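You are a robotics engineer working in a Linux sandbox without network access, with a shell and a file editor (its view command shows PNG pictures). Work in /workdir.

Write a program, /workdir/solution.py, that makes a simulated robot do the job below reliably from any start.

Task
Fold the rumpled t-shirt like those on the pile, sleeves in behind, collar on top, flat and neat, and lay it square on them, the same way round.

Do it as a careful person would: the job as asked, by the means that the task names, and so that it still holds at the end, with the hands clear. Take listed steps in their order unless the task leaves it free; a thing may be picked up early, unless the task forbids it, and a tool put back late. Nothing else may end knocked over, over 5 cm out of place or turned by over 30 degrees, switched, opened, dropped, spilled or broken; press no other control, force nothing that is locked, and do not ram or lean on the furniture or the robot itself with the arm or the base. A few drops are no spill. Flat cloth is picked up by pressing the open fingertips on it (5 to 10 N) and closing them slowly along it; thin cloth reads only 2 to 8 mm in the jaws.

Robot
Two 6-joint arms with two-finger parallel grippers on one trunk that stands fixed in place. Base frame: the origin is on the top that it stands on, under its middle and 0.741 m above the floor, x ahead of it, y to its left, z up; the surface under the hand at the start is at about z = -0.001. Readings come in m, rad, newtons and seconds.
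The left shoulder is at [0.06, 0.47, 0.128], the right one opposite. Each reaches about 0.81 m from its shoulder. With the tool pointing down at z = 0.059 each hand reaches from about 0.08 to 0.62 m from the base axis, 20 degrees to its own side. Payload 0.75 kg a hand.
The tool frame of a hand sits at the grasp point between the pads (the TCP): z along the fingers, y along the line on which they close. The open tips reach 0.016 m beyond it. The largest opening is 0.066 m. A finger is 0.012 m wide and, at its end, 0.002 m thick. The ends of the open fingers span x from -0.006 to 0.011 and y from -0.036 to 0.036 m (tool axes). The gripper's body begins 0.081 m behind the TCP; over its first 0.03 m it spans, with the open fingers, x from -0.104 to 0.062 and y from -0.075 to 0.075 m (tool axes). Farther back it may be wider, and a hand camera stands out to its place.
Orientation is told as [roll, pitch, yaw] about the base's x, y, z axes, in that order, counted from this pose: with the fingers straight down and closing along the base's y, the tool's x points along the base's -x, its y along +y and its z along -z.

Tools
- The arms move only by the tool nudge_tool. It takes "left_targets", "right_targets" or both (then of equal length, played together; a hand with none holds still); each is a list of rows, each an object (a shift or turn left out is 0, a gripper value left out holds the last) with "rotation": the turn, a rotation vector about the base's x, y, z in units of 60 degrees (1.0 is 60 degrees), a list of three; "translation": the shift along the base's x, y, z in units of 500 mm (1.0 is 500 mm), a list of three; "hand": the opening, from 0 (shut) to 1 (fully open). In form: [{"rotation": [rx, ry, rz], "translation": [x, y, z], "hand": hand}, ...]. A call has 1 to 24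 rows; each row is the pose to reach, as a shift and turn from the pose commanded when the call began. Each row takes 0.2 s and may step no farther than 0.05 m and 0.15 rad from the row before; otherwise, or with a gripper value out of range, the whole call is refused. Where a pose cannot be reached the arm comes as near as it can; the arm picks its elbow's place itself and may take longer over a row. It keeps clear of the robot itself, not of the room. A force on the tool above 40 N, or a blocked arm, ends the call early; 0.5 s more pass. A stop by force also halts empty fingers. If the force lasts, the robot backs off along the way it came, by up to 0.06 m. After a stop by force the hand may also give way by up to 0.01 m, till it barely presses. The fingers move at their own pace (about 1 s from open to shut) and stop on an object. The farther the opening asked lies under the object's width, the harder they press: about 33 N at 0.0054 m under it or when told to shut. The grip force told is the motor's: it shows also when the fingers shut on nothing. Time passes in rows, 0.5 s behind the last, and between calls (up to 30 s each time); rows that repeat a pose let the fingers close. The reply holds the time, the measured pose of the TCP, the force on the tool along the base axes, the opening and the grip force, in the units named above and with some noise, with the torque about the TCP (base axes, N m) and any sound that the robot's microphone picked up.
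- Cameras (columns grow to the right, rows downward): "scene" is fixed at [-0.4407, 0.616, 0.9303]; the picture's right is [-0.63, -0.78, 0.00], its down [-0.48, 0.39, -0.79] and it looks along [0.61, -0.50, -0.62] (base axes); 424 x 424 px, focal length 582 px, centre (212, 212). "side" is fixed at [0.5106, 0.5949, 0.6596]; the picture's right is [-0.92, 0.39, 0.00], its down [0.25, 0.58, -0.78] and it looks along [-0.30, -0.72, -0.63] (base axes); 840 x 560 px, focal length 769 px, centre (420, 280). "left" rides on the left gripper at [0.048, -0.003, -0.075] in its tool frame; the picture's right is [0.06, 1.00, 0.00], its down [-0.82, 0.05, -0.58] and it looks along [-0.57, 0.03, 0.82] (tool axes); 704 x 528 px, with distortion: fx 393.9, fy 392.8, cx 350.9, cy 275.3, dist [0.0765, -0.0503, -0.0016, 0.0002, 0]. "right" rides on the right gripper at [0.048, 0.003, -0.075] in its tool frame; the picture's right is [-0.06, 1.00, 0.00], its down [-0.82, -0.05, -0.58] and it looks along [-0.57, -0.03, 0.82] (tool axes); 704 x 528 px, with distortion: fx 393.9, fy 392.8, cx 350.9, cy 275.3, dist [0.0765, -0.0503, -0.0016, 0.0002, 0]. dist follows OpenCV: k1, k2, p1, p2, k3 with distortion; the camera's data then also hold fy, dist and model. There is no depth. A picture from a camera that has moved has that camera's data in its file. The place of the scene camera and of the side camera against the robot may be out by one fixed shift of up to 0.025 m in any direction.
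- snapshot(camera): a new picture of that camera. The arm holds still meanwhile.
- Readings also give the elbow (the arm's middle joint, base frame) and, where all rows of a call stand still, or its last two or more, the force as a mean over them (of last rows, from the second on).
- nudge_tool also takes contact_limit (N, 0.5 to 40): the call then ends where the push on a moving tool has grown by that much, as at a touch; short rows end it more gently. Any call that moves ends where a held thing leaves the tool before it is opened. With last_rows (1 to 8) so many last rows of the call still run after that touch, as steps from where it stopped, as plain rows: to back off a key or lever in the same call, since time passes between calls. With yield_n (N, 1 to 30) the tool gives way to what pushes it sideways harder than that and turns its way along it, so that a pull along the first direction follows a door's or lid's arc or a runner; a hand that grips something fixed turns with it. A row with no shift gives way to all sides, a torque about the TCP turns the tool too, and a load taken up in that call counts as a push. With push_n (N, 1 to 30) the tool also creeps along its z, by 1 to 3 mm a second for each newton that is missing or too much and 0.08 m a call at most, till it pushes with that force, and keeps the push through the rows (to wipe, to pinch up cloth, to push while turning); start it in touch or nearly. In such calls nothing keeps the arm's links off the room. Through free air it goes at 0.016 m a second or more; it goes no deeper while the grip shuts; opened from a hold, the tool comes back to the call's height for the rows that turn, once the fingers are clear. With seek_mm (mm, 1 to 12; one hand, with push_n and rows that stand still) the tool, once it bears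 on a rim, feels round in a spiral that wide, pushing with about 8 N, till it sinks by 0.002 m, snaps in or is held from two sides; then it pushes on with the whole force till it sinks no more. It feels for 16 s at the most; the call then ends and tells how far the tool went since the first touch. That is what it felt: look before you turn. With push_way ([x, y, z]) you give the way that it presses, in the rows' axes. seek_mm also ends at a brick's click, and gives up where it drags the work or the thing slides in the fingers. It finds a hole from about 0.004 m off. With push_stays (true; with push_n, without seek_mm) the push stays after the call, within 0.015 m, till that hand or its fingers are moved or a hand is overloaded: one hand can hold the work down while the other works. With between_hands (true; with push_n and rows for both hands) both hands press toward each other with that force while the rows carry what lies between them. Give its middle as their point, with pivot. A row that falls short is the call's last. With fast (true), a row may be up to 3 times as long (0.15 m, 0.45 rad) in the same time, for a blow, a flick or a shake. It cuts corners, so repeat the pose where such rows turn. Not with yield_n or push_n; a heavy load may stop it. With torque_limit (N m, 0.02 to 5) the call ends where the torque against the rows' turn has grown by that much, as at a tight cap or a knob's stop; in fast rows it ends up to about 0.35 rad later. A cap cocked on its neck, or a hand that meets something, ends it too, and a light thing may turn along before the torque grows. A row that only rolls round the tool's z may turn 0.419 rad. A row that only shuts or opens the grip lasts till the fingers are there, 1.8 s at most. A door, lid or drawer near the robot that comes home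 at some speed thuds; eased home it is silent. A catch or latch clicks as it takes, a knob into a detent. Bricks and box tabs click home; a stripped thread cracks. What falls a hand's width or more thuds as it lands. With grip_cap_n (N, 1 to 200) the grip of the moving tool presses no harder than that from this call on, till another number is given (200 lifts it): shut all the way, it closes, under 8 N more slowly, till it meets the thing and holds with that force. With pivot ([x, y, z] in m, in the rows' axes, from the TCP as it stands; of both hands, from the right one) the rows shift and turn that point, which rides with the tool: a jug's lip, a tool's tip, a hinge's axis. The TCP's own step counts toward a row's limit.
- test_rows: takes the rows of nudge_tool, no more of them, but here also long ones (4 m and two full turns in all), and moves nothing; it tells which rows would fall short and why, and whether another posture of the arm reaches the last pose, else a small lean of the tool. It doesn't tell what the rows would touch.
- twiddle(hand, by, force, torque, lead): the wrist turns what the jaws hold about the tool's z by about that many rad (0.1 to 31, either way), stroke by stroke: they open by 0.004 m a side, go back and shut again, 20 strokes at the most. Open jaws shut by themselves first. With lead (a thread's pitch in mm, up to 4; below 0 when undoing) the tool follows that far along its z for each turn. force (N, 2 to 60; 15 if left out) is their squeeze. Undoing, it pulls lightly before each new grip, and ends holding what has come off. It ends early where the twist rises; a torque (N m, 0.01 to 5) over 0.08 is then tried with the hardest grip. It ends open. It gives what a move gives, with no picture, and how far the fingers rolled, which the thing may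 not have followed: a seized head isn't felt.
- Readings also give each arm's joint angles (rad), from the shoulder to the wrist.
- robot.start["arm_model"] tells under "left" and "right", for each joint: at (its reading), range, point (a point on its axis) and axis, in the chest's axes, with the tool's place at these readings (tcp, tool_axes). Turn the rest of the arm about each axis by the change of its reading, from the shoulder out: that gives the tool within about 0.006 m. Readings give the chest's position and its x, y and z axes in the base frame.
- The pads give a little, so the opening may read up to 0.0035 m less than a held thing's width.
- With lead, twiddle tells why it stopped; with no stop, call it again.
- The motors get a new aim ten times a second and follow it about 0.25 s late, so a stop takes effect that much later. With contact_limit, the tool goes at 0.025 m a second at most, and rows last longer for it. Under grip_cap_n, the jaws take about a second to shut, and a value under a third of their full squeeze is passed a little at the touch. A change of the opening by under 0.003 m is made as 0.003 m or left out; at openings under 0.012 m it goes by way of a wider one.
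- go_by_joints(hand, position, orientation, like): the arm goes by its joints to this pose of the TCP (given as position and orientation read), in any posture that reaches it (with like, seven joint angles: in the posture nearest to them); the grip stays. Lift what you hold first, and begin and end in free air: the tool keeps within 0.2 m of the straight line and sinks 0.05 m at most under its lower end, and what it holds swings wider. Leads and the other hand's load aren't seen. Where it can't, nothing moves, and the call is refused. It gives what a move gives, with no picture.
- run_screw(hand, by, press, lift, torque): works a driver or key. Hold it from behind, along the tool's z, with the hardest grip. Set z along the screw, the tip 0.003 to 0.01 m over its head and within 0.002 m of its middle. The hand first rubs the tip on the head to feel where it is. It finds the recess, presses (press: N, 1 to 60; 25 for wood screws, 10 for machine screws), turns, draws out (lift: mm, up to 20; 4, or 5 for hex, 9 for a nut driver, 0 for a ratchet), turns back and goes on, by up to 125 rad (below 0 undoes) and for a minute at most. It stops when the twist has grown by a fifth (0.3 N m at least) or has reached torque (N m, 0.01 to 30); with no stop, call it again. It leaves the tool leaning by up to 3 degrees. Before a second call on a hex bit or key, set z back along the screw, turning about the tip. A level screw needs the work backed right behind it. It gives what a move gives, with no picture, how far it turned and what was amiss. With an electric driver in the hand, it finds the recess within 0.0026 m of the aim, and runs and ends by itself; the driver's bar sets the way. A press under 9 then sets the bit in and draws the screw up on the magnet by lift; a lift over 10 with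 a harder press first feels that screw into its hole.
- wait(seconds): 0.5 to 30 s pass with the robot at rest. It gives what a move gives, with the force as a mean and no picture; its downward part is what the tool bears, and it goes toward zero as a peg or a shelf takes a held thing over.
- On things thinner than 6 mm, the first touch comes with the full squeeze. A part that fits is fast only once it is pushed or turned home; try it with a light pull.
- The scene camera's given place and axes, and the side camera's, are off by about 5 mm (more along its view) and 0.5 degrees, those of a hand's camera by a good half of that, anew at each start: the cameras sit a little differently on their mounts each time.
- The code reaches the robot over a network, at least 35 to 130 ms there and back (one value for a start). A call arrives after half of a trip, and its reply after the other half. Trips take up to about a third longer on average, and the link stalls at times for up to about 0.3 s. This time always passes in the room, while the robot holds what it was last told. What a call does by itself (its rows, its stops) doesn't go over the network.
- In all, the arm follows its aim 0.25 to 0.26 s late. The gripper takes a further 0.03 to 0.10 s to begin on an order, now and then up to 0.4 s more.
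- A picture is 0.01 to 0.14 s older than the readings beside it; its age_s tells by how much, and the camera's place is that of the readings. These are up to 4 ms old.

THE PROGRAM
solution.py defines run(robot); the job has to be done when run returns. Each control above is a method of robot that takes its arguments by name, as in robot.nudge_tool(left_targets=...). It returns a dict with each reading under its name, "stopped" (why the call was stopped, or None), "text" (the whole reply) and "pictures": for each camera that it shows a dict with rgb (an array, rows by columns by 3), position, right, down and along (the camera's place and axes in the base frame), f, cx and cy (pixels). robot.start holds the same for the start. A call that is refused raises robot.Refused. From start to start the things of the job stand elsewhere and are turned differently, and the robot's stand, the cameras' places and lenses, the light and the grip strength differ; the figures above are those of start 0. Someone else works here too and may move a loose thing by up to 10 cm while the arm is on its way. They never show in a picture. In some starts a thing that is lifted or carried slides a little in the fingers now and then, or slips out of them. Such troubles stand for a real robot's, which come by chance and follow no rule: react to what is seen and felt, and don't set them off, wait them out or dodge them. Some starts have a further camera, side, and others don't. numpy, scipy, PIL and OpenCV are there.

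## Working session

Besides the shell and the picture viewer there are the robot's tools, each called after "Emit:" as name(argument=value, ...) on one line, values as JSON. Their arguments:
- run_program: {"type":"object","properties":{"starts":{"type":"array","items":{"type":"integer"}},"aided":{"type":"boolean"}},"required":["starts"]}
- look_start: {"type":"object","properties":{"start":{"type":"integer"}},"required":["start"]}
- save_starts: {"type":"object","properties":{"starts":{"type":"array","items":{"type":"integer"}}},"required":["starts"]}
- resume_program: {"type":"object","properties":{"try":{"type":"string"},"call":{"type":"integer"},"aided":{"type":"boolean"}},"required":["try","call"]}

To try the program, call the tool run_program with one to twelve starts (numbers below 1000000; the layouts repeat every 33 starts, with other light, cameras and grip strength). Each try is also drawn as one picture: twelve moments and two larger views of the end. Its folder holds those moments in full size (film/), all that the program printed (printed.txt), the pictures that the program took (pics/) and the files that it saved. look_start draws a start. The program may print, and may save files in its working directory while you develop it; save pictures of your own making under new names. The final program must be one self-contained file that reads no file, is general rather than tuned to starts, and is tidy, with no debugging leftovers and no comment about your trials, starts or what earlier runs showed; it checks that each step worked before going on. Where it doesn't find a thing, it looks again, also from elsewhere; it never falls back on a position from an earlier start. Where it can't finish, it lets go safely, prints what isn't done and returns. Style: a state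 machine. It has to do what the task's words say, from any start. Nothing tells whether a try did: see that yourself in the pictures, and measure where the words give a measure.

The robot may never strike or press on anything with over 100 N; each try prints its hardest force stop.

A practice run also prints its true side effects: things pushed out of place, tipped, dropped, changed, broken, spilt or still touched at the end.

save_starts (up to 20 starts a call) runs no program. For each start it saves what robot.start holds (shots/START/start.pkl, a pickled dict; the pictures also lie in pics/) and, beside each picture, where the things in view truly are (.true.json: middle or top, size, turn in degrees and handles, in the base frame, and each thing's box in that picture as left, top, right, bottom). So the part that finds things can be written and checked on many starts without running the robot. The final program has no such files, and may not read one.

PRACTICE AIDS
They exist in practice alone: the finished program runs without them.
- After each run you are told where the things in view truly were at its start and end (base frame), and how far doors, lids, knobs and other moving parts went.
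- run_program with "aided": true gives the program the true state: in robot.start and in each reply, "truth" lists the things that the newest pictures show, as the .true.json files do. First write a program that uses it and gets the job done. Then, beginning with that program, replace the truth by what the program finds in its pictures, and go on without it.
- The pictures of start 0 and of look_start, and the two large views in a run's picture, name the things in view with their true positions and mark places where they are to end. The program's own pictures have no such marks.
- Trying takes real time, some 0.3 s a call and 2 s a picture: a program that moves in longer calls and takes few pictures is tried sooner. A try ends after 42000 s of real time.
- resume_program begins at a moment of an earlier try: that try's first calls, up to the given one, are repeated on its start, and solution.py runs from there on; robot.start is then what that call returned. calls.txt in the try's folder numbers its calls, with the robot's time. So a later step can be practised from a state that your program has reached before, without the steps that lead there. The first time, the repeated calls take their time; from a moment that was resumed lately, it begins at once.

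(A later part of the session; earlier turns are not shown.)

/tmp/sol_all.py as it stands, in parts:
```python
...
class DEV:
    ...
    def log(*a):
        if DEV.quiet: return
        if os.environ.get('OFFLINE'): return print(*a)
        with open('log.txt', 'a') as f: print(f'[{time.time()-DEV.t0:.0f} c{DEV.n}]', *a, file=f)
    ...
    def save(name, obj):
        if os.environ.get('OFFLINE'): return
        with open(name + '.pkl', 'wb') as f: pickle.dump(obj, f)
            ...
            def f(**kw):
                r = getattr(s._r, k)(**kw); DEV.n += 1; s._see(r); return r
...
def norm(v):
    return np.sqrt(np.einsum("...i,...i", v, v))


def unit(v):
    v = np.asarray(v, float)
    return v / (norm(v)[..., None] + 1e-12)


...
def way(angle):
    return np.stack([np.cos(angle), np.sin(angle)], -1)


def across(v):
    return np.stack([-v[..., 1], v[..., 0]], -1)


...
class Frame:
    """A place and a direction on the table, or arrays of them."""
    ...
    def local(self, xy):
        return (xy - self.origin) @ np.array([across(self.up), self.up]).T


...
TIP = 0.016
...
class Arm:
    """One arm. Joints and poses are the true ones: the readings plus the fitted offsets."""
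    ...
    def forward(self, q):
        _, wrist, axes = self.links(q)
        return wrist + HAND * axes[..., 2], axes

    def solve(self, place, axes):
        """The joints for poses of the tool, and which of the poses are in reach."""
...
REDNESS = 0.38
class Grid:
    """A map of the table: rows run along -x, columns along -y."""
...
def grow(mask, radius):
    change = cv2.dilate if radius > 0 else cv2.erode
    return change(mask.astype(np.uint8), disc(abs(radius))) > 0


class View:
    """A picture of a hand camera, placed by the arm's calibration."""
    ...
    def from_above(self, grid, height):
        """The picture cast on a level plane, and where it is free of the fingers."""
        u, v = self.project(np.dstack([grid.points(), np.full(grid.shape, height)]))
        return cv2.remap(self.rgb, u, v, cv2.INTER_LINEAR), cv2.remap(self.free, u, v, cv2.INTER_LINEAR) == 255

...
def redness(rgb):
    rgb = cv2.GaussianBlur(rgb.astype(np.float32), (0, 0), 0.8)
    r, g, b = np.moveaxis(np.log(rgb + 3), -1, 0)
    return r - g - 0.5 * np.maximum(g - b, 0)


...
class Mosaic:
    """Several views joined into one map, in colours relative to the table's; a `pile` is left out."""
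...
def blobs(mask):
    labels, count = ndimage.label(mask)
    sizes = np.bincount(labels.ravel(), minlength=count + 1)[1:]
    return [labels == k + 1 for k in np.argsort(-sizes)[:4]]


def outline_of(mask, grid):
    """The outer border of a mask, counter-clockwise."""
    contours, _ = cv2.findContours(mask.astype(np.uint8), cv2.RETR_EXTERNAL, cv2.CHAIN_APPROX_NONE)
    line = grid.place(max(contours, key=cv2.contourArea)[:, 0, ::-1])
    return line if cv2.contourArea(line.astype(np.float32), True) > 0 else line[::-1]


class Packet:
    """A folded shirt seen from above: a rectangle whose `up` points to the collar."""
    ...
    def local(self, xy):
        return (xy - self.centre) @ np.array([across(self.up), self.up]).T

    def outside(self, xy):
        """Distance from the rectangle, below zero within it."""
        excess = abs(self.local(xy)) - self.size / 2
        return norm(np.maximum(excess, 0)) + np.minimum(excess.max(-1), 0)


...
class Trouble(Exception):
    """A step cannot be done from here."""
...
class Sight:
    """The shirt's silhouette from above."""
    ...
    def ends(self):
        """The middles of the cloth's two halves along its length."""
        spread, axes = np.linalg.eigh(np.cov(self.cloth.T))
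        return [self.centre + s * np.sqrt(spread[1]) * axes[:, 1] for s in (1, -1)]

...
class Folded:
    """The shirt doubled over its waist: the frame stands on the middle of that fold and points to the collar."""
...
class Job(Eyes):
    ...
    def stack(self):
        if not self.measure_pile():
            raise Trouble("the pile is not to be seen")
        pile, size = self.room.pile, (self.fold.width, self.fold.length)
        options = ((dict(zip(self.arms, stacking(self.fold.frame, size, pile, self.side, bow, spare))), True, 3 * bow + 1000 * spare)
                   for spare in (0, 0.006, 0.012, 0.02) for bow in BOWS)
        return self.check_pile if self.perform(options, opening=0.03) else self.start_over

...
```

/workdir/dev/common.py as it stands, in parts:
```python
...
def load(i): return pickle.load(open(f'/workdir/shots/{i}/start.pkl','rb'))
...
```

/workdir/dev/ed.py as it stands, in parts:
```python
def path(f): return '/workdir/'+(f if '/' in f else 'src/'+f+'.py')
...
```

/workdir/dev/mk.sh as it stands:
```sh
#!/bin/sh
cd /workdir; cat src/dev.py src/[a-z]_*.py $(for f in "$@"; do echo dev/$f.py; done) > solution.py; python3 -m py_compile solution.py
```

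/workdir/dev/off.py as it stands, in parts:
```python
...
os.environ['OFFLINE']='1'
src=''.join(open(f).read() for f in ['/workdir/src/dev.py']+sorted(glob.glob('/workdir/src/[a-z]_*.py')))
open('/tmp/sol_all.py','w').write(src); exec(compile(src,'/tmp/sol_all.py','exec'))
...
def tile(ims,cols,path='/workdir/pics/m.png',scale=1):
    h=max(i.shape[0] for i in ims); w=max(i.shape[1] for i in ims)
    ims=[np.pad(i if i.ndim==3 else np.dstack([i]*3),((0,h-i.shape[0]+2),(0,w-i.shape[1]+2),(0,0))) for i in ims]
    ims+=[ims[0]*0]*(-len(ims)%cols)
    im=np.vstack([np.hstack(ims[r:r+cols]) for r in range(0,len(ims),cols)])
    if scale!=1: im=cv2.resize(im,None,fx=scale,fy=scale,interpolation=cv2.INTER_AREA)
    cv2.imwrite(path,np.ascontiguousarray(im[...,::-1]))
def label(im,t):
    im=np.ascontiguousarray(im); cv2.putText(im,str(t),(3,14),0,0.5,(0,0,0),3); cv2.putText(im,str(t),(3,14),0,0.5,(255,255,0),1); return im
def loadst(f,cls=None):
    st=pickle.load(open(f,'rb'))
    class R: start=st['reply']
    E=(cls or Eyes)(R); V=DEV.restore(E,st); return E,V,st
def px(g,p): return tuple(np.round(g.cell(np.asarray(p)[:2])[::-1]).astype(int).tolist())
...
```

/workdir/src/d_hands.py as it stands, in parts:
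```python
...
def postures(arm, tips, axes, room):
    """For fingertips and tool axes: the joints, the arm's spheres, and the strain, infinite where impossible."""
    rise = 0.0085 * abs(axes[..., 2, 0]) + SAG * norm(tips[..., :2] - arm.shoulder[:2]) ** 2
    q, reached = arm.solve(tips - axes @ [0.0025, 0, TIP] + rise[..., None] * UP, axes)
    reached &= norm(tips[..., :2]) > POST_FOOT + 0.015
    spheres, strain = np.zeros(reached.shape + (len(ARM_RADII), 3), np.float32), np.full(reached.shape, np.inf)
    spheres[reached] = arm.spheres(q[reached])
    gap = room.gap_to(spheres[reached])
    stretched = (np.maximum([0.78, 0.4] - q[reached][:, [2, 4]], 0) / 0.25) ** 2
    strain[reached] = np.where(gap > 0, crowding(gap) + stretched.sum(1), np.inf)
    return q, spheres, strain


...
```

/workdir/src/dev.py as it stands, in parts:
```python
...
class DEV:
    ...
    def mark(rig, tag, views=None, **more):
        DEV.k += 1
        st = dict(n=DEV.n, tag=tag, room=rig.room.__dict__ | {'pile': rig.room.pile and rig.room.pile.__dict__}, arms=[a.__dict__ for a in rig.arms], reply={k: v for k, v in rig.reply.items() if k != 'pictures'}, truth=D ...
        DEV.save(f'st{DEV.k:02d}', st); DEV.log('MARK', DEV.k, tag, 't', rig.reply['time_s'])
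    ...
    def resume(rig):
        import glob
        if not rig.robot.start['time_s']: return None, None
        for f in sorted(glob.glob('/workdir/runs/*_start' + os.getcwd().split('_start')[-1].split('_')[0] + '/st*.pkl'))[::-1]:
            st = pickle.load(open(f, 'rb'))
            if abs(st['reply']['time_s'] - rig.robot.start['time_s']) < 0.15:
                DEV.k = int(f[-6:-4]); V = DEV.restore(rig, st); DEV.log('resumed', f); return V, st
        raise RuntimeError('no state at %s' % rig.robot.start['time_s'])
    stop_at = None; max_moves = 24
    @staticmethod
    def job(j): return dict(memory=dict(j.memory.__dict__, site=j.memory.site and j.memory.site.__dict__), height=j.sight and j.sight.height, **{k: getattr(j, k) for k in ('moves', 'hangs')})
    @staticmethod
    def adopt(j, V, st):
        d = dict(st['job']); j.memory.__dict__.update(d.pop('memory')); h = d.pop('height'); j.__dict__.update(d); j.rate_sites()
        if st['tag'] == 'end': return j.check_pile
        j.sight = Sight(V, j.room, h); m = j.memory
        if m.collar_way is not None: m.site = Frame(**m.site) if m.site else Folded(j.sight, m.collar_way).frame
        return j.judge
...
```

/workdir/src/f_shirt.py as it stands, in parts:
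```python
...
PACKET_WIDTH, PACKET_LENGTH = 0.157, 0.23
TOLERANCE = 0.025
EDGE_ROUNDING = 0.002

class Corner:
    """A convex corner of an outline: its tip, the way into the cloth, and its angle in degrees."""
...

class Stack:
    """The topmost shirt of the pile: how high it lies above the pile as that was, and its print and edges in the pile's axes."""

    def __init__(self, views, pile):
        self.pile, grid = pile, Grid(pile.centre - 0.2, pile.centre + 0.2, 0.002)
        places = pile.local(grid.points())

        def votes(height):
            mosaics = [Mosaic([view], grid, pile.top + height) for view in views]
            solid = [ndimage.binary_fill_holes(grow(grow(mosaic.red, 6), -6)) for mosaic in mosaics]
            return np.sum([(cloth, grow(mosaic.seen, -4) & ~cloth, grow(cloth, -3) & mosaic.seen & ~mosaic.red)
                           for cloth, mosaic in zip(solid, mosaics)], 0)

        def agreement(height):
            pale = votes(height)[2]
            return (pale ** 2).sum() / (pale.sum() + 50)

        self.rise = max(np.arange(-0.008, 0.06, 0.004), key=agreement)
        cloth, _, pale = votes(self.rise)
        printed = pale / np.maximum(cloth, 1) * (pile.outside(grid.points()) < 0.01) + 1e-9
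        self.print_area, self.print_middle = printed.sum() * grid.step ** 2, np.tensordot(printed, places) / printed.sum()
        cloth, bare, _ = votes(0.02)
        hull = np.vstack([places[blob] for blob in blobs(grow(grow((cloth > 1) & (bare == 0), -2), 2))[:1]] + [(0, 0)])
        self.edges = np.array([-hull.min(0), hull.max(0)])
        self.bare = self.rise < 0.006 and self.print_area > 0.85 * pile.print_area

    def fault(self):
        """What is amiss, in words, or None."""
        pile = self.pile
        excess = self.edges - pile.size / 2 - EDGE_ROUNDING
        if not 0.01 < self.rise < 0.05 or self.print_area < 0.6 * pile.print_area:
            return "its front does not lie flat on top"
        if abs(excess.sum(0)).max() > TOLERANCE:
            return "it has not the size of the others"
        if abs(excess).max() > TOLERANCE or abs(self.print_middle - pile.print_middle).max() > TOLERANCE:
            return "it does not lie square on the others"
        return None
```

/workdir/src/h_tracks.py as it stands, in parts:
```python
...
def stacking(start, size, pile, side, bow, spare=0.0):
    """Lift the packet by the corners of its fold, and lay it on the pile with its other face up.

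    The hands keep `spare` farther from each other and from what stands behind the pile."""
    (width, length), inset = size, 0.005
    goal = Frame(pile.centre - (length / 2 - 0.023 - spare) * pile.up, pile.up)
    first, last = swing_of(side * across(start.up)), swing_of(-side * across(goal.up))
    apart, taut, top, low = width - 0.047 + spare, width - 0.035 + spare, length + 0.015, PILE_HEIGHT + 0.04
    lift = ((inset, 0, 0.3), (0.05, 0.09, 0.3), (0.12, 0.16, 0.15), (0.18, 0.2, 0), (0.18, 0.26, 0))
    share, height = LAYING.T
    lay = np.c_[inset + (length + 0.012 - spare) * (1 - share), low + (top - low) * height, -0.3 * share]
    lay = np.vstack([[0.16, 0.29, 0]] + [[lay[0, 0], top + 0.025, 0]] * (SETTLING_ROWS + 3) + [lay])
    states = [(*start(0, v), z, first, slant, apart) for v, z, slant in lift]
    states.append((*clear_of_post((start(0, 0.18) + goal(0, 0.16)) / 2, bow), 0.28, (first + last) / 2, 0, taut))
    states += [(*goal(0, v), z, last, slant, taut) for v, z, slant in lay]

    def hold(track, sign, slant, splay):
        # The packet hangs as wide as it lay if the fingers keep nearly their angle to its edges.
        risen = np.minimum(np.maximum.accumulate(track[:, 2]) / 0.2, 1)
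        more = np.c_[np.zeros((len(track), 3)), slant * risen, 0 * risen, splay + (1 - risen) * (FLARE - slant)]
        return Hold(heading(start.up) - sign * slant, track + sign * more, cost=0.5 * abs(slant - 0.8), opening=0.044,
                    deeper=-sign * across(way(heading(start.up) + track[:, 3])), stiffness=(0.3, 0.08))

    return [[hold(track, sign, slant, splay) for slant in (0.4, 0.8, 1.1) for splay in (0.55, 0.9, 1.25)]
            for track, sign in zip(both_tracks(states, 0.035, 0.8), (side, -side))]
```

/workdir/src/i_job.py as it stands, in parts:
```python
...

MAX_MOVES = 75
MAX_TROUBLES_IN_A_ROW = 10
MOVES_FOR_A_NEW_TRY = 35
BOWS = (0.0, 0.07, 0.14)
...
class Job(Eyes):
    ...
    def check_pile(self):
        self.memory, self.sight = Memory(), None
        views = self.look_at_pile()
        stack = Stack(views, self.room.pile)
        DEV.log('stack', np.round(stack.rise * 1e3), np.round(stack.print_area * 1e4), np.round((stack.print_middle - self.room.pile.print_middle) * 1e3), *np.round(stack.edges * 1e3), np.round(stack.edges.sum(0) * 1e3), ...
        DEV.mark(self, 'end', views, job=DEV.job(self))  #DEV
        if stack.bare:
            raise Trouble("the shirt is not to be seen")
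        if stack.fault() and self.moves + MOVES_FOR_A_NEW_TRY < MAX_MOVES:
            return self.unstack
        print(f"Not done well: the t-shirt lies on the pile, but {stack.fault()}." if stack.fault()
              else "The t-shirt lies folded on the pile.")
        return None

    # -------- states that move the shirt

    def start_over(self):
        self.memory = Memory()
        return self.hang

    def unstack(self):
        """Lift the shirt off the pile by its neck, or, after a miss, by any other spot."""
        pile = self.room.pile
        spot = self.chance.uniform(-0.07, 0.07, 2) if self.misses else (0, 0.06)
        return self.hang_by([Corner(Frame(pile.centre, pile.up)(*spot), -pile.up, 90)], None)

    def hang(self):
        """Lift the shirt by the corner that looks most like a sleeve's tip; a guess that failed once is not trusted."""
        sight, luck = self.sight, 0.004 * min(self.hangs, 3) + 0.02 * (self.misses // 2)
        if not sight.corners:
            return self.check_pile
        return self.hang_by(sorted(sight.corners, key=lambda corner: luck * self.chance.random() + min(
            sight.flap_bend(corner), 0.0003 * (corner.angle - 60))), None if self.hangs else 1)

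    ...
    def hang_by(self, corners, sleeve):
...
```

View /workdir/pics/m.png

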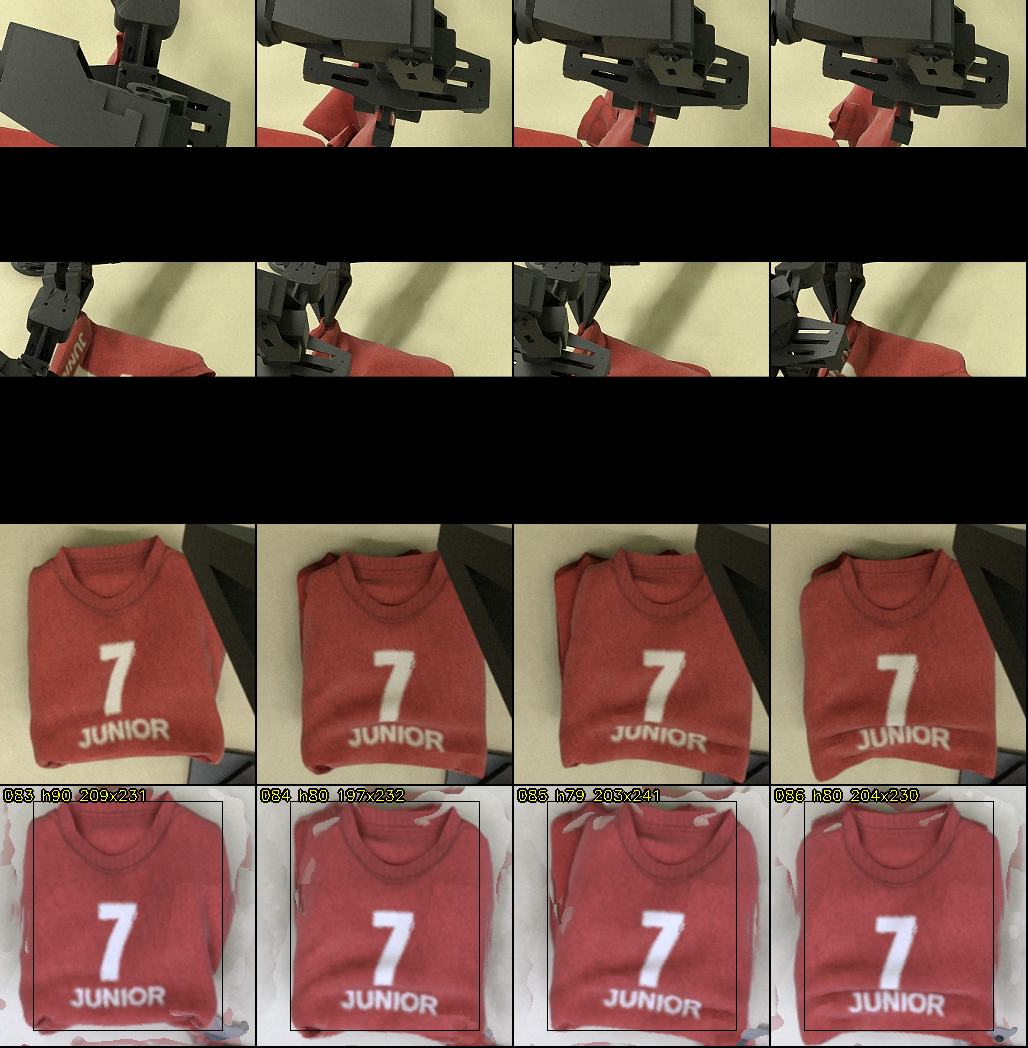

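```bash
cd /workdir/dev && sed -n '/^class View/,/^def /p' ../src/b_vision.py | head -70; sed -n '/^class Rig/,$p' ../src/a_base.py
```

```text
class View:
    """A picture of a hand camera, placed by the arm's calibration."""

    def __init__(self, picture, arm, joints):
        self.picture, self.arm, self.joints = picture, arm, joints
        self.rgb = np.ascontiguousarray(picture["rgb"], np.uint8)
        place, axes = arm.forward(joints)
        self.local_place = axes.T @ (np.asarray(picture["position"]) - place)
        self.local_axes = axes.T @ np.stack([picture[k] for k in ("right", "down", "along")], 1)
        self.free = np.full(self.rgb.shape[:2], 255, np.uint8)
        size = self.rgb.shape[1::-1]
        cv2.fillPoly(self.free, [(outline * size).astype(np.int32) for outline in FINGER_OUTLINES], 0)

    def pose(self, errors=None):
        errors = np.r_[self.arm.offsets, self.arm.mount] if errors is None else errors
        place, axes = self.arm.forward(self.joints + errors[:6])
        return place + axes @ (self.local_place + errors[9:]), axes @ rot(errors[6:9]) @ self.local_axes

    def project(self, points):
        place, axes = self.pose()
        local = ((points - place) @ axes).astype(np.float32)
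        depth = np.maximum(local[..., 2], 1e-3)
        x, y = local[..., 0] / depth, local[..., 1] / depth
        c = self.picture
        k1, k2, p1, p2, k3 = (float(k) for k in c.get("dist", np.zeros(5)))
        r = np.minimum(x * x + y * y, 1.6)
        bend = 1 + r * (k1 + r * (k2 + r * k3))
        u = c["cx"] + c["f"] * (x * bend + 2 * p1 * x * y + p2 * (r + 2 * x * x))
        v = c["cy"] + c.get("fy", c["f"]) * (y * bend + p1 * (r + 2 * y * y) + 2 * p2 * x * y)
        return np.where(r < 1.6, u, -9).astype(np.float32), v.astype(np.float32)

    def from_above(self, grid, height):
        """The picture cast on a level plane, and where it is free of the fingers."""
        u, v = self.project(np.dstack([grid.points(), np.full(grid.shape, height)]))
        return cv2.remap(self.rgb, u, v, cv2.INTER_LINEAR), cv2.remap(self.free, u, v, cv2.INTER_LINEAR) == 255

    def table_colour(self):
        rgb, free = self.from_above(Grid((-0.1, -0.6), (0.5, 0.6), 0.008), 0.0)
        pixels = rgb[free & (redness(rgb) < REDNESS)].astype(np.float32)
        if len(pixels) < 20:
            return np.full(3, 160, np.float32)
        return np.median(pixels[pixels[:, 1] >= np.percentile(pixels[:, 1], 60)], 0)


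def redness(rgb):
class Rig:
    """Both arms behind the robot's controls."""

    def __init__(self, robot):
        self.robot, self.reply = robot, robot.start
        self.left, self.right = Arm("left", 1), Arm("right", -1)
        self.arms = (self.left, self.right)
        for arm in self.arms:
            self.adopt_reading(arm)

    def adopt_reading(self, arm):
        arm.commanded, arm.anchored = pose_of(self.reply, arm.name), False
        arm.joints = arm.read_joints(self.reply) + arm.offsets

    def anchor(self, arm):
        """Command the present pose absolutely, so that the base of the relative rows is known."""
        place, axes = arm.commanded
        angles = Rotation.from_matrix(axes @ tool_axes(0.0).T).as_euler("xyz")
        try:
            self.reply = self.robot.go_by_joints(hand=arm.name, position=place.tolist(), orientation=angles.tolist())
        except self.robot.Refused:
            return
        arm.anchored = True

    def measured(self, arm):
        return arm.forward(arm.read_joints(self.reply) + arm.offsets)

    def opening(self, arm):
        return self.reply[arm.name + "_opening"]

    def play(self, paths, **options):
        """Run rows of (joints, opening) for each arm. Tells whether they ran to their end."""
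        rows = {arm: [] for arm in paths}
        last = {arm: arm.commanded for arm in paths}
        for step in zip(*paths.values()):
            goals = {arm: arm.forward(q - arm.offsets) for arm, (q, _) in zip(paths, step)}
            shifts = {arm: (p - last[arm][0], rotvec(r @ last[arm][1].T)) for arm, (p, r) in goals.items()}
            parts = 1 + int(max(max(norm(d) / 0.0495, norm(t) / 0.149) for d, t in shifts.values()))
            for arm, (_, hand) in zip(paths, step):
                (p, r), (d, t) = last[arm], shifts[arm]
                rows[arm] += [(p + f * d, rot(f * t) @ r, hand) for f in np.arange(1, parts + 1) / parts]
            last = goals
        for end in reversed(range(len(next(iter(rows.values()))), 0, -MAX_ROWS)):
            batch = {arm: rows[arm][max(end - MAX_ROWS, 0):end] for arm in rows}
            targets = {arm.name + "_targets": [
                {"translation": ((p - arm.commanded[0]) / 0.5).tolist(),
                 "rotation": (rotvec(r @ arm.commanded[1].T) / np.radians(60)).tolist(),
                 "hand": float(hand)} for p, r, hand in batch[arm]] for arm in batch}
            self.reply = self.robot.nudge_tool(**targets, **options)
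            for arm in batch:
                arm.commanded, arm.hand = batch[arm][-1][:2], batch[arm][-1][2]
            DEV.call(self, batch, options)  #DEV
            if self.reply["stopped"] or max(norm(pose_of(self.reply, arm.name)[0] - arm.commanded[0]) for arm in batch) > 0.055:
                for arm in batch:
                    self.adopt_reading(arm)
                return False
        for arm in paths:
            arm.joints = paths[arm][-1][0]
            if "push_n" in options:
                self.follow_creep(arm)
        return True

    def follow_creep(self, arm):
        """A push leaves the commanded pose a little under the surface that it met."""
        place, axes = arm.commanded
        place = at(place, pose_of(self.reply, arm.name)[0][2] - PUSH_DEPTH)
        arm.commanded, arm.anchored = (place, axes), False
        arm.joints = arm.solve(place, axes)[0] + arm.offsets

    def snapshot(self, arm):
        picture = self.robot.snapshot(camera=arm.name)["pictures"][arm.name]
        return View(picture, arm, arm.read_joints(self.reply))
```

```bash
cd /workdir/dev && cat > t53.py <<'E'
from off import *
import re
def view_of(f,E,V):
    c=json.load(open(f[:-3]+'json')); arm=E.arms['right' in f.split('/')[-1]]; ref=[v for v in V if v.arm is arm]
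    if not ref: ref=[v for v in loadst(os.path.dirname(os.path.dirname(f))+'/st02.pkl')[1]+loadst(os.path.dirname(os.path.dirname(f))+'/st03.pkl')[1] if v.arm.name==arm.name]
    ref=ref[0]; A=np.stack([c[k] for k in ('right','down','along')],1)@ref.local_axes.T; u,_,vt=np.linalg.svd(A); A=u@vt; p=np.array(c['position'])-A@ref.local_place
    c['rgb']=cv2.imread(f)[...,::-1]; return View(c,arm,arm.solve(p,A)[0])
if __name__=='__main__':
  D=pickle.load(open('/tmp/ends.pkl','rb')); out=[]
  for key,d in D.items():
    dd=os.path.dirname(d['f']); k=int(d['f'][-6:-4]); pf=dd+'/plan%02d.pkl'%(k-1)
    if not os.path.exists(pf) or not os.path.exists(dd+'/st%02d.pkl'%(k-1)): continue
    plan=pickle.load(open(pf,'rb'))
    if len(plan)<2: continue
    n=pickle.load(open(d['f'],'rb'))['n']; E,V,st=loadst(dd+'/st%02d.pkl'%(k-1)); S=Sight(V,E.room,st['job']['height']); F=Folded(S,st['job']['memory']['collar_way'])
    c=max(int(x) for x in re.findall(r'c(\d+)\][^\n]*push_n',open(dd+'/moves.txt').read()) if int(x)<n)
    calls=[int(l.split()[0]) for l in open(dd+'/calls.txt') if 'snapshot' in l]; pics=sorted(glob.glob(dd+'/pics/*.png'),key=lambda p:int(p.split('/')[-1].split('_')[0])); i=min(i for i,m in enumerate(calls) if m>=c)-len(calls)
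    op=eval(open(dd+'/log.txt').read().split('MARK %d end'%k)[0].split('] pinch ')[-1].split('\n')[0][2:])
    pile=Packet.__new__(Packet); pile.__dict__.update(d['pile']); grid=Grid(pile.centre - 0.2, pile.centre + 0.2, 0.002)
    cloth,bare,_=d['mid']; hull=blobs(grow(grow((cloth>1)&(bare==0),-2),2))[0]; u,v=pile.local(outline_of(hull,grid)).T; uc=(u[v<-0.07].max()+u[v<-0.07].min())/2
    for j,(name,inw,tr,J) in enumerate(plan):
        hu,hv=pile.local(tr[-1,:2]); sg=np.sign(hu); neck=pile.local(np.array(d['truth']['neck'][:2]))
        try: hov,pr=view_of(pics[i+j-2],E,V),view_of(pics[i+j],E,V)
        except IndexError: continue
        assert pr.arm.name==name
        out.append(dict(key=key,name=name,inw=inw,tr=tr,J=J,op=op[j],ear=hv-v[sg*(u-uc)>0.04].min(),neck=neck*[sg,1]-[0,hv],hov=hov.__dict__|{'arm':hov.arm.__dict__},pr=pr.__dict__|{'arm':pr.arm.__dict__},outline=S.outline,frame=F.frame.__dict__,table=E.room.table,width=F.width))
  pickle.dump(out,open('/tmp/bites.pkl','wb')); print(len(out))
E
python t53.py
cat > t54.py <<'E'
from off import *
B=pickle.load(open('/tmp/bites.pkl','rb')); ims=[]; R=[]
def mk(d):
    v=View.__new__(View); v.__dict__.update(d); a=Arm.__new__(Arm); a.__dict__.update(d['arm']); v.arm=a; return v
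for b in B:
    hov,pr=mk(b['hov']),mk(b['pr']); arm=pr.arm; C=Frame(b['tr'][0,:2],-way(b['inw']))
    x,y=C.local(b['outline']).T; plan=y[(abs(x)<0.012)&(y>-0.02)].max()
    p,A=arm.forward(pr.joints+arm.offsets); tip=p+A@[0.0025,0,TIP]; t=C.local(tip[:2])
    class RG(Grid):
        def points(s): q=Grid.points(s); return C(q[...,1],q[...,0])
    g=RG((-0.04,-0.04),(0.04,0.04),0.0005); Q=Grid.points(g); ext=[]
    for v in (hov,pr):
        rgb,_=v.from_above(g,b['table']+0.008); red=redness(rgb)>REDNESS; m=red&(abs(Q[...,1]-t[0])<0.012); ext.append(Q[...,0][m].max() if m.any() else np.nan)
        im=rgb.copy()
        for a,c in zip(x,y): cv2.circle(im,px(g,(c,a)),1,(0,0,0))
        cv2.circle(im,px(g,t[::-1]),3,(0,0,255)); cv2.circle(im,px(g,(0,0)),1,(0,255,0))
        if b['key'][:6] in ('082 42','082 55','082 47','082 49','082 48'): ims.append(label(im,b['key'][4:6]+b['name'][0]+' %.1f'%(b['op']*1e3)))
    F=Frame(**b['frame']); d=(F.local(tip[:2])-F.local(b['tr'][0,:2]))*[-np.sign(F.local(b['tr'][0,:2])[0]),1]
    R.append(np.array([b['op'],b['ear'],plan,t[1],ext[0],ext[1],ext[1]-t[1],ext[0]-t[1],plan-t[1],*d,tip[2]-b['table']])*1e3)
R=np.array(R); print('op ear plan tip hov press bite hovbite planbite du dv z'); print(np.nanmean(R,0),np.nanstd(R,0),sep='\n'); k=np.isfinite(R).all(1); print(np.corrcoef(R[k].T)[[0,1,6]].round(2)); np.save('/tmp/R.npy',R)
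tile(ims,8)
E
python t54.py
```

```text
44
op ear plan tip hov press bite hovbite planbite du dv z
[ 5.38  27.981 17.662  0.738 18.659 19.057 18.319 17.921 16.924 -1.058 -0.006  9.01 ]
[1.425 8.073 3.134 1.484 3.726 4.051 4.637 4.401 3.693 1.215 1.309 1.759]
[[ 1.    0.56  0.29 -0.27  0.39  0.35  0.39  0.42  0.36 -0.05  0.47  0.05]
 [ 0.56  1.    0.03 -0.11  0.1   0.07  0.1   0.12  0.07 -0.13  0.29 -0.03]
 [ 0.39  0.1   0.73 -0.53  0.87  0.95  1.    0.91  0.83  0.41  0.5   0.1 ]]
```

View /workdir/pics/m.png

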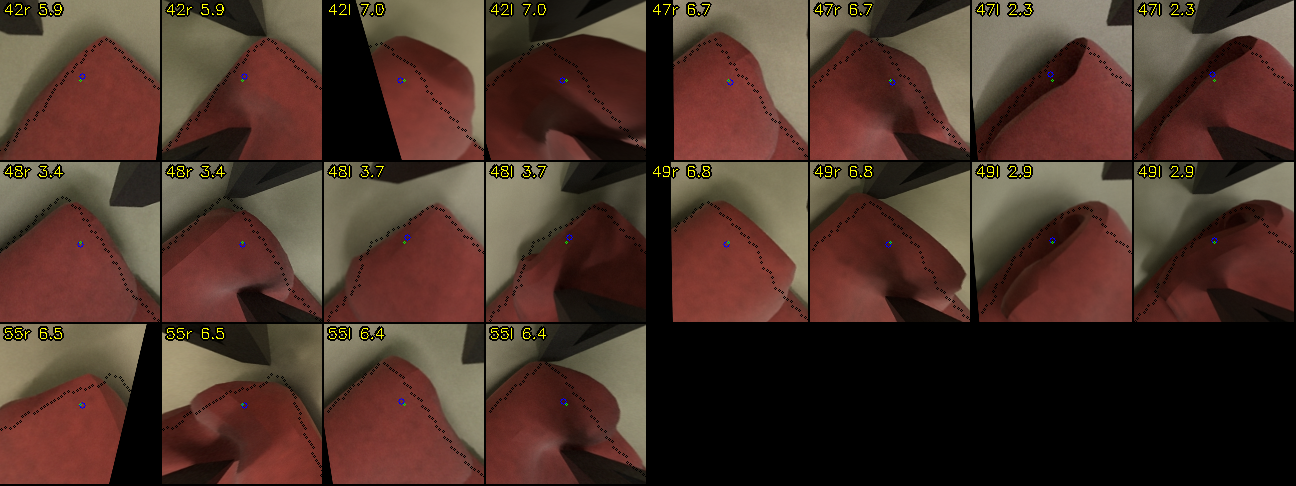

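```bash
cd /workdir/dev && cat > t55.py <<'E'
from off import *
from itertools import combinations
B=pickle.load(open('/tmp/bites.pkl','rb')); R=[]
for b in B:
    arm=Arm.__new__(Arm); arm.__dict__.update(b['pr']['arm']); F=Frame(**b['frame'])
    p,A=arm.forward(b['pr']['joints']+arm.offsets); tip=p+A@[0.0025,0,TIP]; tu,tv=F.local(tip[:2]); s=np.sign(tu); u,v=F.local(b['outline']).T
    dv=tv-np.median(v[(abs(u-tu+s*0.005)<0.012)&(v<0.03)]); du=np.median(s*u[(s*u>0)&(v>0.008)&(v<0.025)])-s*tu
    lat=across(way(b['inw'])); lat*=np.sign(lat@F.up)   # sideways, into the cloth
    Ae=arm.forward(b['J'][-1])[1]; zup=Ae[:2,2]@way(b['inw']+b['tr'][-1,3]); 
    line=s*across(way(b['inw']+b['tr'][-1,3])); 
    R.append([b['op']*1e3,b['ear']*1e3,dv*1e3,du*1e3,np.sign(A[:2,0]@lat),A[:2,2]@lat,-zup,Ae[:2,2]@line,np.arccos(way(b['inw'])@F.up),b['neck'][0]*1e3])
R=np.array(R); N='op ear dv du cam splay zup zout slant necku'.split(); print(N); print(R.mean(0),R.std(0),np.corrcoef(R.T)[:2].round(2),sep='\n')
for t in (0,1):
  for n in (1,2,3,4):
    res=[]
    for c in combinations(range(2,9),n):
        X=np.c_[np.ones(len(R)),R[:,c]]; w=np.linalg.lstsq(X,R[:,t],rcond=None)[0]; res.append((np.std(R[:,t]-X@w).round(2),[N[i] for i in c],w.round(2)))
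    print(N[t],*min(res,key=lambda r:r[0]))
print('turn vs ear diff, op diff, dv diff',[np.polyfit(R[::2,k]-R[1::2,k],R[::2,9],1).round(1) for k in (1,0,2)],[np.corrcoef(R[::2,k]-R[1::2,k],R[::2,9])[0,1].round(2) for k in range(9)],R[:,9].std())
E
python t55.py
```

```text
['op', 'ear', 'dv', 'du', 'cam', 'splay', 'zup', 'zout', 'slant', 'necku']
[ 5.38  27.981  7.27  22.801  0.545 -0.287  0.154 -0.618  0.755 -0.271]
[ 1.425  8.073  1.813  1.293  0.838  0.236  0.14   0.253  0.127 15.539]
[[ 1.    0.56  0.3  -0.14  0.29 -0.21 -0.33 -0.    0.14  0.2 ]
 [ 0.56  1.    0.19 -0.15  0.42 -0.17 -0.38  0.4  -0.16  0.52]]
op 1.35 ['zup'] [ 5.89 -3.32]
op 1.25 ['dv', 'zup'] [ 3.97  0.27 -3.8 ]
op 1.23 ['dv', 'cam', 'zup'] [ 4.04  0.24  0.3  -3.53]
op 1.19 ['dv', 'du', 'cam', 'splay'] [12.73  0.24 -0.43  0.58 -1.44]
ear 7.33 ['cam'] [25.78  4.03]
ear 6.61 ['zup', 'zout'] [ 40.13 -23.68  13.76]
ear 6.22 ['cam', 'zup', 'zout'] [ 36.84   2.79 -21.43  11.47]
ear 5.93 ['dv', 'splay', 'zup', 'zout'] [ 31.33   1.09  -9.77 -22.83  17.08]
turn vs ear diff, op diff, dv diff [array([ 0.8, -5.3]), array([ 2.4, -7.3]), array([ 1.4, -6.6])] [np.float64(0.31), np.float64(0.61), np.float64(0.24), np.float64(-0.02), np.float64(0.29), np.float64(0.04), np.float64(0.04), np.float64(0.41), np.float64(-0.17)] 15.539031310506548
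```

```bash
cd /workdir/dev && cat >> t55.py <<'E'
fam=np.array([Frame(**b['frame']).up[0]<0 for b in B]); L=np.array([b['name']=='left' for b in B]); nv=np.array([b['neck'][1]*1e3 for b in B])
for f in (1,0):
  for l in (1,0): k=(fam==f)&(L==l); print('A' if f else 'B','l' if l else 'r',k.sum(),R[k].mean(0).round(2),nv[k].mean().round())
E
python t55.py | tail -4
```

```text
A l 8 [ 7.   33.94  7.79 21.77  0.5  -0.38  0.   -0.73  0.8  -4.13] 188.0
A r 7 [ 5.56 33.47  7.35 23.27  1.   -0.16  0.24 -0.29  0.69  3.68] 189.0
B l 14 [ 4.36 25.58  6.31 22.28 -0.14 -0.28  0.17 -0.59  0.74  2.74] 196.0
B r 15 [ 5.39 24.48  7.86 23.61  1.   -0.3   0.18 -0.74  0.77 -2.86] 195.0
```

```bash
cd /workdir/dev && cat ed.py && cat > /tmp/e1.py <<'E'
import re
def sub(f,a,b):
    p='/workdir/src/'+f; s=open(p).read(); assert s.count(a)==1,(f,a,s.count(a)); open(p,'w').write(s.replace(a,b))
p='/workdir/src/f_shirt.py'; s=open(p).read(); s=s[:s.index('\nclass Stack:')].rstrip('\n')+'''


class Stack:
    """The topmost shirt of the pile, measured against the pile as that was before."""

    def __init__(self, views, pile):
        self.views, self.pile = views, pile
        self.grid = grid = Grid(pile.centre - 0.2, pile.centre + 0.2, 0.002)
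        self.rise = max(np.arange(-0.008, 0.06, 0.004), key=self.agreement)
        cloth, _, pale = self.votes(self.rise)
        self.printed = pale / np.maximum(cloth, 1) * (pile.outside(grid.points()) < 0.01)
        self.print_share = self.printed.sum() * grid.step ** 2 / pile.print_area
        self.bare = self.rise < 0.006 and self.print_share > 0.85

    def votes(self, rise):
        """How many views show cloth, no cloth, and print, when they are cast on a plane above the pile."""
        mosaics = [Mosaic([view], self.grid, self.pile.top + rise) for view in self.views]
        solid = [ndimage.binary_fill_holes(grow(grow(mosaic.red, 6), -6)) for mosaic in mosaics]
        return np.sum([(cloth, grow(mosaic.seen, -4) & ~cloth, grow(cloth, -3) & mosaic.seen & ~mosaic.red)
                       for cloth, mosaic in zip(solid, mosaics)], 0)

    def agreement(self, rise):
        pale = self.votes(rise)[2]
        return (pale ** 2).sum() / (pale.sum() + 50)

    def collar_offset(self):
        """How far beside the pile's middle line the print's axis meets the collar."""
        places = self.pile.local(self.grid.points()).reshape(-1, 2)
        middle = np.average(places, 0, self.printed.ravel())
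        axis = np.average(places, 0, self.printed.ravel() * (places[:, 1] > middle[1])) - middle
        return middle[0] + 0.12 * unit(axis)[0]

    def worst_flaw(self):
        """The worst flaw as a share of what is allowed, and in words."""
        cloth, bare, _ = self.votes(0.02)
        hulls = blobs(grow(grow((cloth > 1) & (bare == 0), -2), 2))
        if not (hulls and 0.01 < self.rise < 0.05 and self.print_share > 0.6):
            return np.inf, "its front does not lie flat on top"
        line = self.pile.local(outline_of(hulls[0], self.grid))
        excess = np.array([-line.min(0), line.max(0)]) - self.pile.size / 2 - EDGE_ROUNDING
        u, v = (line - (line.min(0) + line.max(0)) / 2).T
        flaws = [(abs(excess.sum(0)).max() / TOLERANCE, "it has not the size of the others"),
                 (abs(excess).max() / TOLERANCE, "it does not lie square on the others"),
                 (abs(self.collar_offset()) / TOLERANCE, "its collar is not in the middle"),
                 (max(bulge(v, u), bulge(v, -u), bulge(u, -v)) / MOST_BULGE, "a part of it sticks out")]
        DEV.log('stack', round(self.rise * 1e3), *np.round(excess * 1e3), np.round(np.ptp(line, axis=0) * 1e3), round(self.collar_offset() * 1e3), np.round(np.array([bulge(v, u), bulge(v, -u), bulge(u, -v)]) * 1e3), round(max(flaws)[0], 2))  #DEV
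        return max(flaws)


def bulge(along, out):
    """How far a centred outline stands out beyond the straight run of the edge that faces `out`."""
    edge = (out > 0) & (abs(along) < 0.8 * along.max())
    return (out - np.polyval(np.polyfit(along[edge], out[edge], 1), along)).max()


'''
open(p,'w').write(s)
sub('f_shirt.py','TOLERANCE = 0.025\n','TOLERANCE, MOST_BULGE = 0.025, 0.015\n')
sub('f_shirt.py','EDGE_ROUNDING = 0.002','EDGE_ROUNDING = 0.003')
p='/workdir/src/i_job.py'; s=open(p).read()
a=s.index("        DEV.log('stack'"); b=s.index("    # -------- states that move")
s=s[:a]+'''        DEV.mark(self, 'end', views, job=DEV.job(self))  #DEV
        if stack.bare:
            raise Trouble("the shirt is not to be seen")
        flaw, words = stack.worst_flaw()
        # A result close to the limits is done again, but less readily the longer the job has taken.
        good_enough = np.interp(self.moves, [15, LAST_NEW_TRY], [0.85, 1.05])
        if DEV.force(): return self.unstack  #DEV
        if flaw > good_enough and self.moves < LAST_NEW_TRY:
            return self.unstack
        print(f"Not done well: the t-shirt lies on the pile, but {words}." if flaw > 1 else "The t-shirt lies folded on the pile.")
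        return None

'''+s[b:]
a=s.index('        """Lift the shirt off the pile by its neck'); b=s.index("    def hang(self)")
s=s[:a]+'''        """Lift the shirt off the pile by one side, so that the other sleeve falls out; after a miss, by any spot."""
        pile = self.room.pile
        spots = self.chance.uniform(-0.07, 0.07, (2, 2)) if self.misses else [(0.06, 0.02), (-0.06, 0.02)]
        places = sorted((Frame(pile.centre, pile.up)(*spot) for spot in spots), key=lambda place: -norm(place))
        return self.hang_by([Corner(place, unit(pile.centre - place), 180) for place in places], None)

'''+s[b:]
open(p,'w').write(s)
sub('i_job.py','MAX_MOVES = 75','MAX_MOVES = 95')
sub('i_job.py','MOVES_FOR_A_NEW_TRY = 35','LAST_NEW_TRY = 50')
sub('h_tracks.py','size, 0.005','size, 0.003')
sub('h_tracks.py','width - 0.047 + spare, width - 0.035 + spare','width - 0.045 + spare, width - 0.033 + spare')
sub('h_tracks.py','length / 2 - 0.023 - spare','length / 2 - 0.026 - spare')
sub('d_hands.py','[0.0025, 0, TIP]','[0.004, 0, TIP]')
sub('dev.py','    stop_at = None; max_moves = 24\n','''    stop_at = None; max_moves = 32; forced = 1
    @staticmethod
    def force(): DEV.forced -= 1; return DEV.forced >= 0
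''')
E
python /tmp/e1.py; cat > t56.py <<'E'
from off import *
for key,d in pickle.load(open('/tmp/ends.pkl','rb')).items():
    if key[:3] in sys.argv[1:]: E,V,st=loadst(d['f']); print(key,'neck',round(1e3*E.room.pile.local(np.array(d['truth']['neck'][:2]))[0]),end=' '); Stack(V,E.room.pile).worst_flaw()
E
python t56.py 080 082 083 084 085 086; grep -n "0.0025" ../src/[ab]*.py; cat dry.py
```

```text
def path(f): return '/workdir/'+(f if '/' in f else 'src/'+f+'.py')
def sub(f,a,b):
    f=path(f); s=open(f).read(); assert s.count(a)==1,(f,a,s.count(a)); open(f,'w').write(s.replace(a,b))
def between(f,a,b,new):
    f=path(f); s=open(f).read(); i=s.index(a); j=s.index(b,i+1) if b else len(s); open(f,'w').write(s[:i]+new+s[j:])
080 34:10 neck 17 stack 20 [14. 21.] [ 12. -19.] [214. 228.] 16 [ 6. 12.  8.] 1.04
080 34:11 neck 16 stack 20 [14. 21.] [ 12. -17.] [213. 229.] 16 [ 7. 11.  8.] 1.02
080 50:09 neck -14 stack 36 [-8. 10.] [-2. -9.] [177. 228.] -20 [8. 3. 8.] 0.81
080 51:09 neck -4 stack 24 [-5.  7.] [ -1. -10.] [183. 223.] -9 [3. 3. 5.] 0.42
080 52:09 neck -21 stack 24 [16. 26.] [ -4. -21.] [199. 230.] -28 [5. 6. 5.] 1.11
080 52:10 neck -23 stack 20 [17. 25.] [ -5. -19.] [199. 231.] -29 [7. 7. 4.] 1.18
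080 54:09 neck -1 stack 36 [11. 10.] [ 9. -9.] [208. 228.] -3 [ 3.  6. 10.] 0.77
080 56:08 neck 24 stack 32 [-7. 10.] [ 8. -9.] [189. 228.] 11 [2. 5. 7.] 0.47
080 59:11 neck -17 stack 32 [ 4. 23.] [  9. -22.] [201. 227.] -26 [14.  3. 32.] 2.14
080 61:09 neck -4 stack 16 [15. 13.] [  7. -18.] [211. 222.] -2 [3. 6. 8.] 0.91
080 63:08 neck -3 stack 28 [-0. 16.] [  8. -20.] [195. 222.] -1 [12.  2. 10.] 0.82
080 65:08 neck -6 stack 24 [-0. 13.] [ -5. -18.] [183. 221.] -6 [2. 2. 3.] 0.74
080 76:12 neck -7 stack 28 [-1. 33.] [  3. -21.] [188. 238.] -9 [22. 15. 12.] 1.47
082 36:08 neck 11 stack 32 [-7. -0.] [12. -2.] [196. 224.] 4 [4. 4. 6.] 0.5
082 37:08 neck -23 stack 32 [ 4. 10.] [ 1. -7.] [193. 229.] -29 [8. 2. 5.] 1.16
082 39:08 neck -3 stack 28 [-1.  8.] [ 4. -4.] [191. 230.] -4 [ 4.  3. 11.] 0.72
082 41:12 neck -2 stack 16 [ 3. 13.] [17. -7.] [209. 232.] 0 [ 9.  8. 10.] 0.82
082 42:10 neck -1 stack 28 [ 3. 17.] [  7. -14.] [198. 229.] -2 [ 9.  8. 18.] 1.18
082 44:08 neck 18 stack 32 [-7. -2.] [13. -2.] [193. 222.] 15 [2. 3. 5.] 0.59
082 45:08 neck -41 stack 24 [23. 14.] [-7. -6.] [203. 232.] -41 [16.  8.  9.] 1.63
082 47:08 neck 9 stack 24 [ 0. -5.] [14.  8.] [202. 230.] 1 [9. 5. 4.] 0.58
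082 48:09 neck -7 stack 28 [13. -6.] [5. 4.] [206. 223.] -12 [3. 4. 4.] 0.71
082 49:08 neck 20 stack 32 [2. 6.] [5. 4.] [196. 237.] 11 [3. 5. 8.] 0.56
082 55:10 neck -15 stack 28 [-0.  7.] [11. -7.] [199. 226.] -7 [12.  3. 10.] 0.81
082 73:20 neck -5 stack 36 [1. 9.] [-1. -7.] [187. 229.] -4 [4. 4. 9.] 0.6
083 42:10 neck 11 stack 20 [9. 1.] [12.  3.] [209. 231.] 11 [ 3. 11.  6.] 0.84
084 42:10 neck -19 stack 24 [11. 15.] [-1. -9.] [198. 232.] -14 [ 4.  5. 10.] 0.66
085 42:10 neck -37 stack 24 [18. 20.] [-3. -5.] [203. 241.] -35 [29.  6. 12.] 1.93
086 42:10 neck -3 stack 24 [ 8. 14.] [  9. -10.] [204. 230.] 0 [ 3.  5. 17.] 1.16
../src/b_vision.py:301:    return bare.sum() * grid.step ** 2 > 0.0025
from off import *
# dry.py files: what would the job do from these marks
for f in sys.argv[1:]:
    J,V,st=loadst(f,Job); print('==',f)
    if 'job' not in st:
        T=st['truth']; m={}
        if st['tag']=='strip': m=dict(held=[np.array(T['own_corners'][3][:2])])
        if st['tag'] in('waist','pull','side1','side2'): m=dict(collar_way=np.array([-1.,0]),folded_sides={'side1':[1],'side2':[1,-1]}.get(st['tag'],[]))
        st['job']=dict(memory=m,height=0.005+0.004*len(m.get('folded_sides',[])))
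    s=DEV.adopt(J,V,st); J.look_at_pile=lambda:V
    import off; off.find_pile=lambda V,t,p=None:p
    try:
        while s: print(s.__name__,end=' '); s=s()
    except StopAsyncIteration: pass
    except Trouble as t: print('TROUBLE',t)
```

```bash
cd /workdir/dev && ./mk.sh && python dry.py ../runs/082_start45/st08.pkl ../runs/080_start59/st11.pkl ../runs/082_start36/st07.pkl 2>&1 | cut -c1-250
```

```text
== ../runs/082_start45/st08.pkl
check_pile MARK 1 end t 409.4
stack 24 [23. 14.] [-7. -6.] [203. 232.] -41 [16.  8.  9.] 1.63
unstack plan 4.24 [('left', 1.81, array([-0.09,  0.23]), array([ 0.135, -0.24 ]), 51)]
== ../runs/080_start59/st11.pkl
check_pile MARK 2 end t 553.6
stack 32 [ 4. 23.] [  9. -22.] [201. 227.] -26 [14.  3. 32.] 2.14
unstack plan 1.59 [('right', 1.21, array([ 0.246, -0.367]), array([0.135, 0.075]), 55)]
== ../runs/082_start36/st07.pkl
judge judge_sides sides [0.162 0.228] [0.084 0.082 0.08  0.078 0.077] [0.082 0.083 0.081 0.077 0.073]
stack plan 2.81 [('right', 2.66, array([ 0.134, -0.119]), array([0.36 , 0.178]), 48), ('left', 0.15, array([ 0.166, -0.007]), array([0.421, 0.291]), 48)]
```

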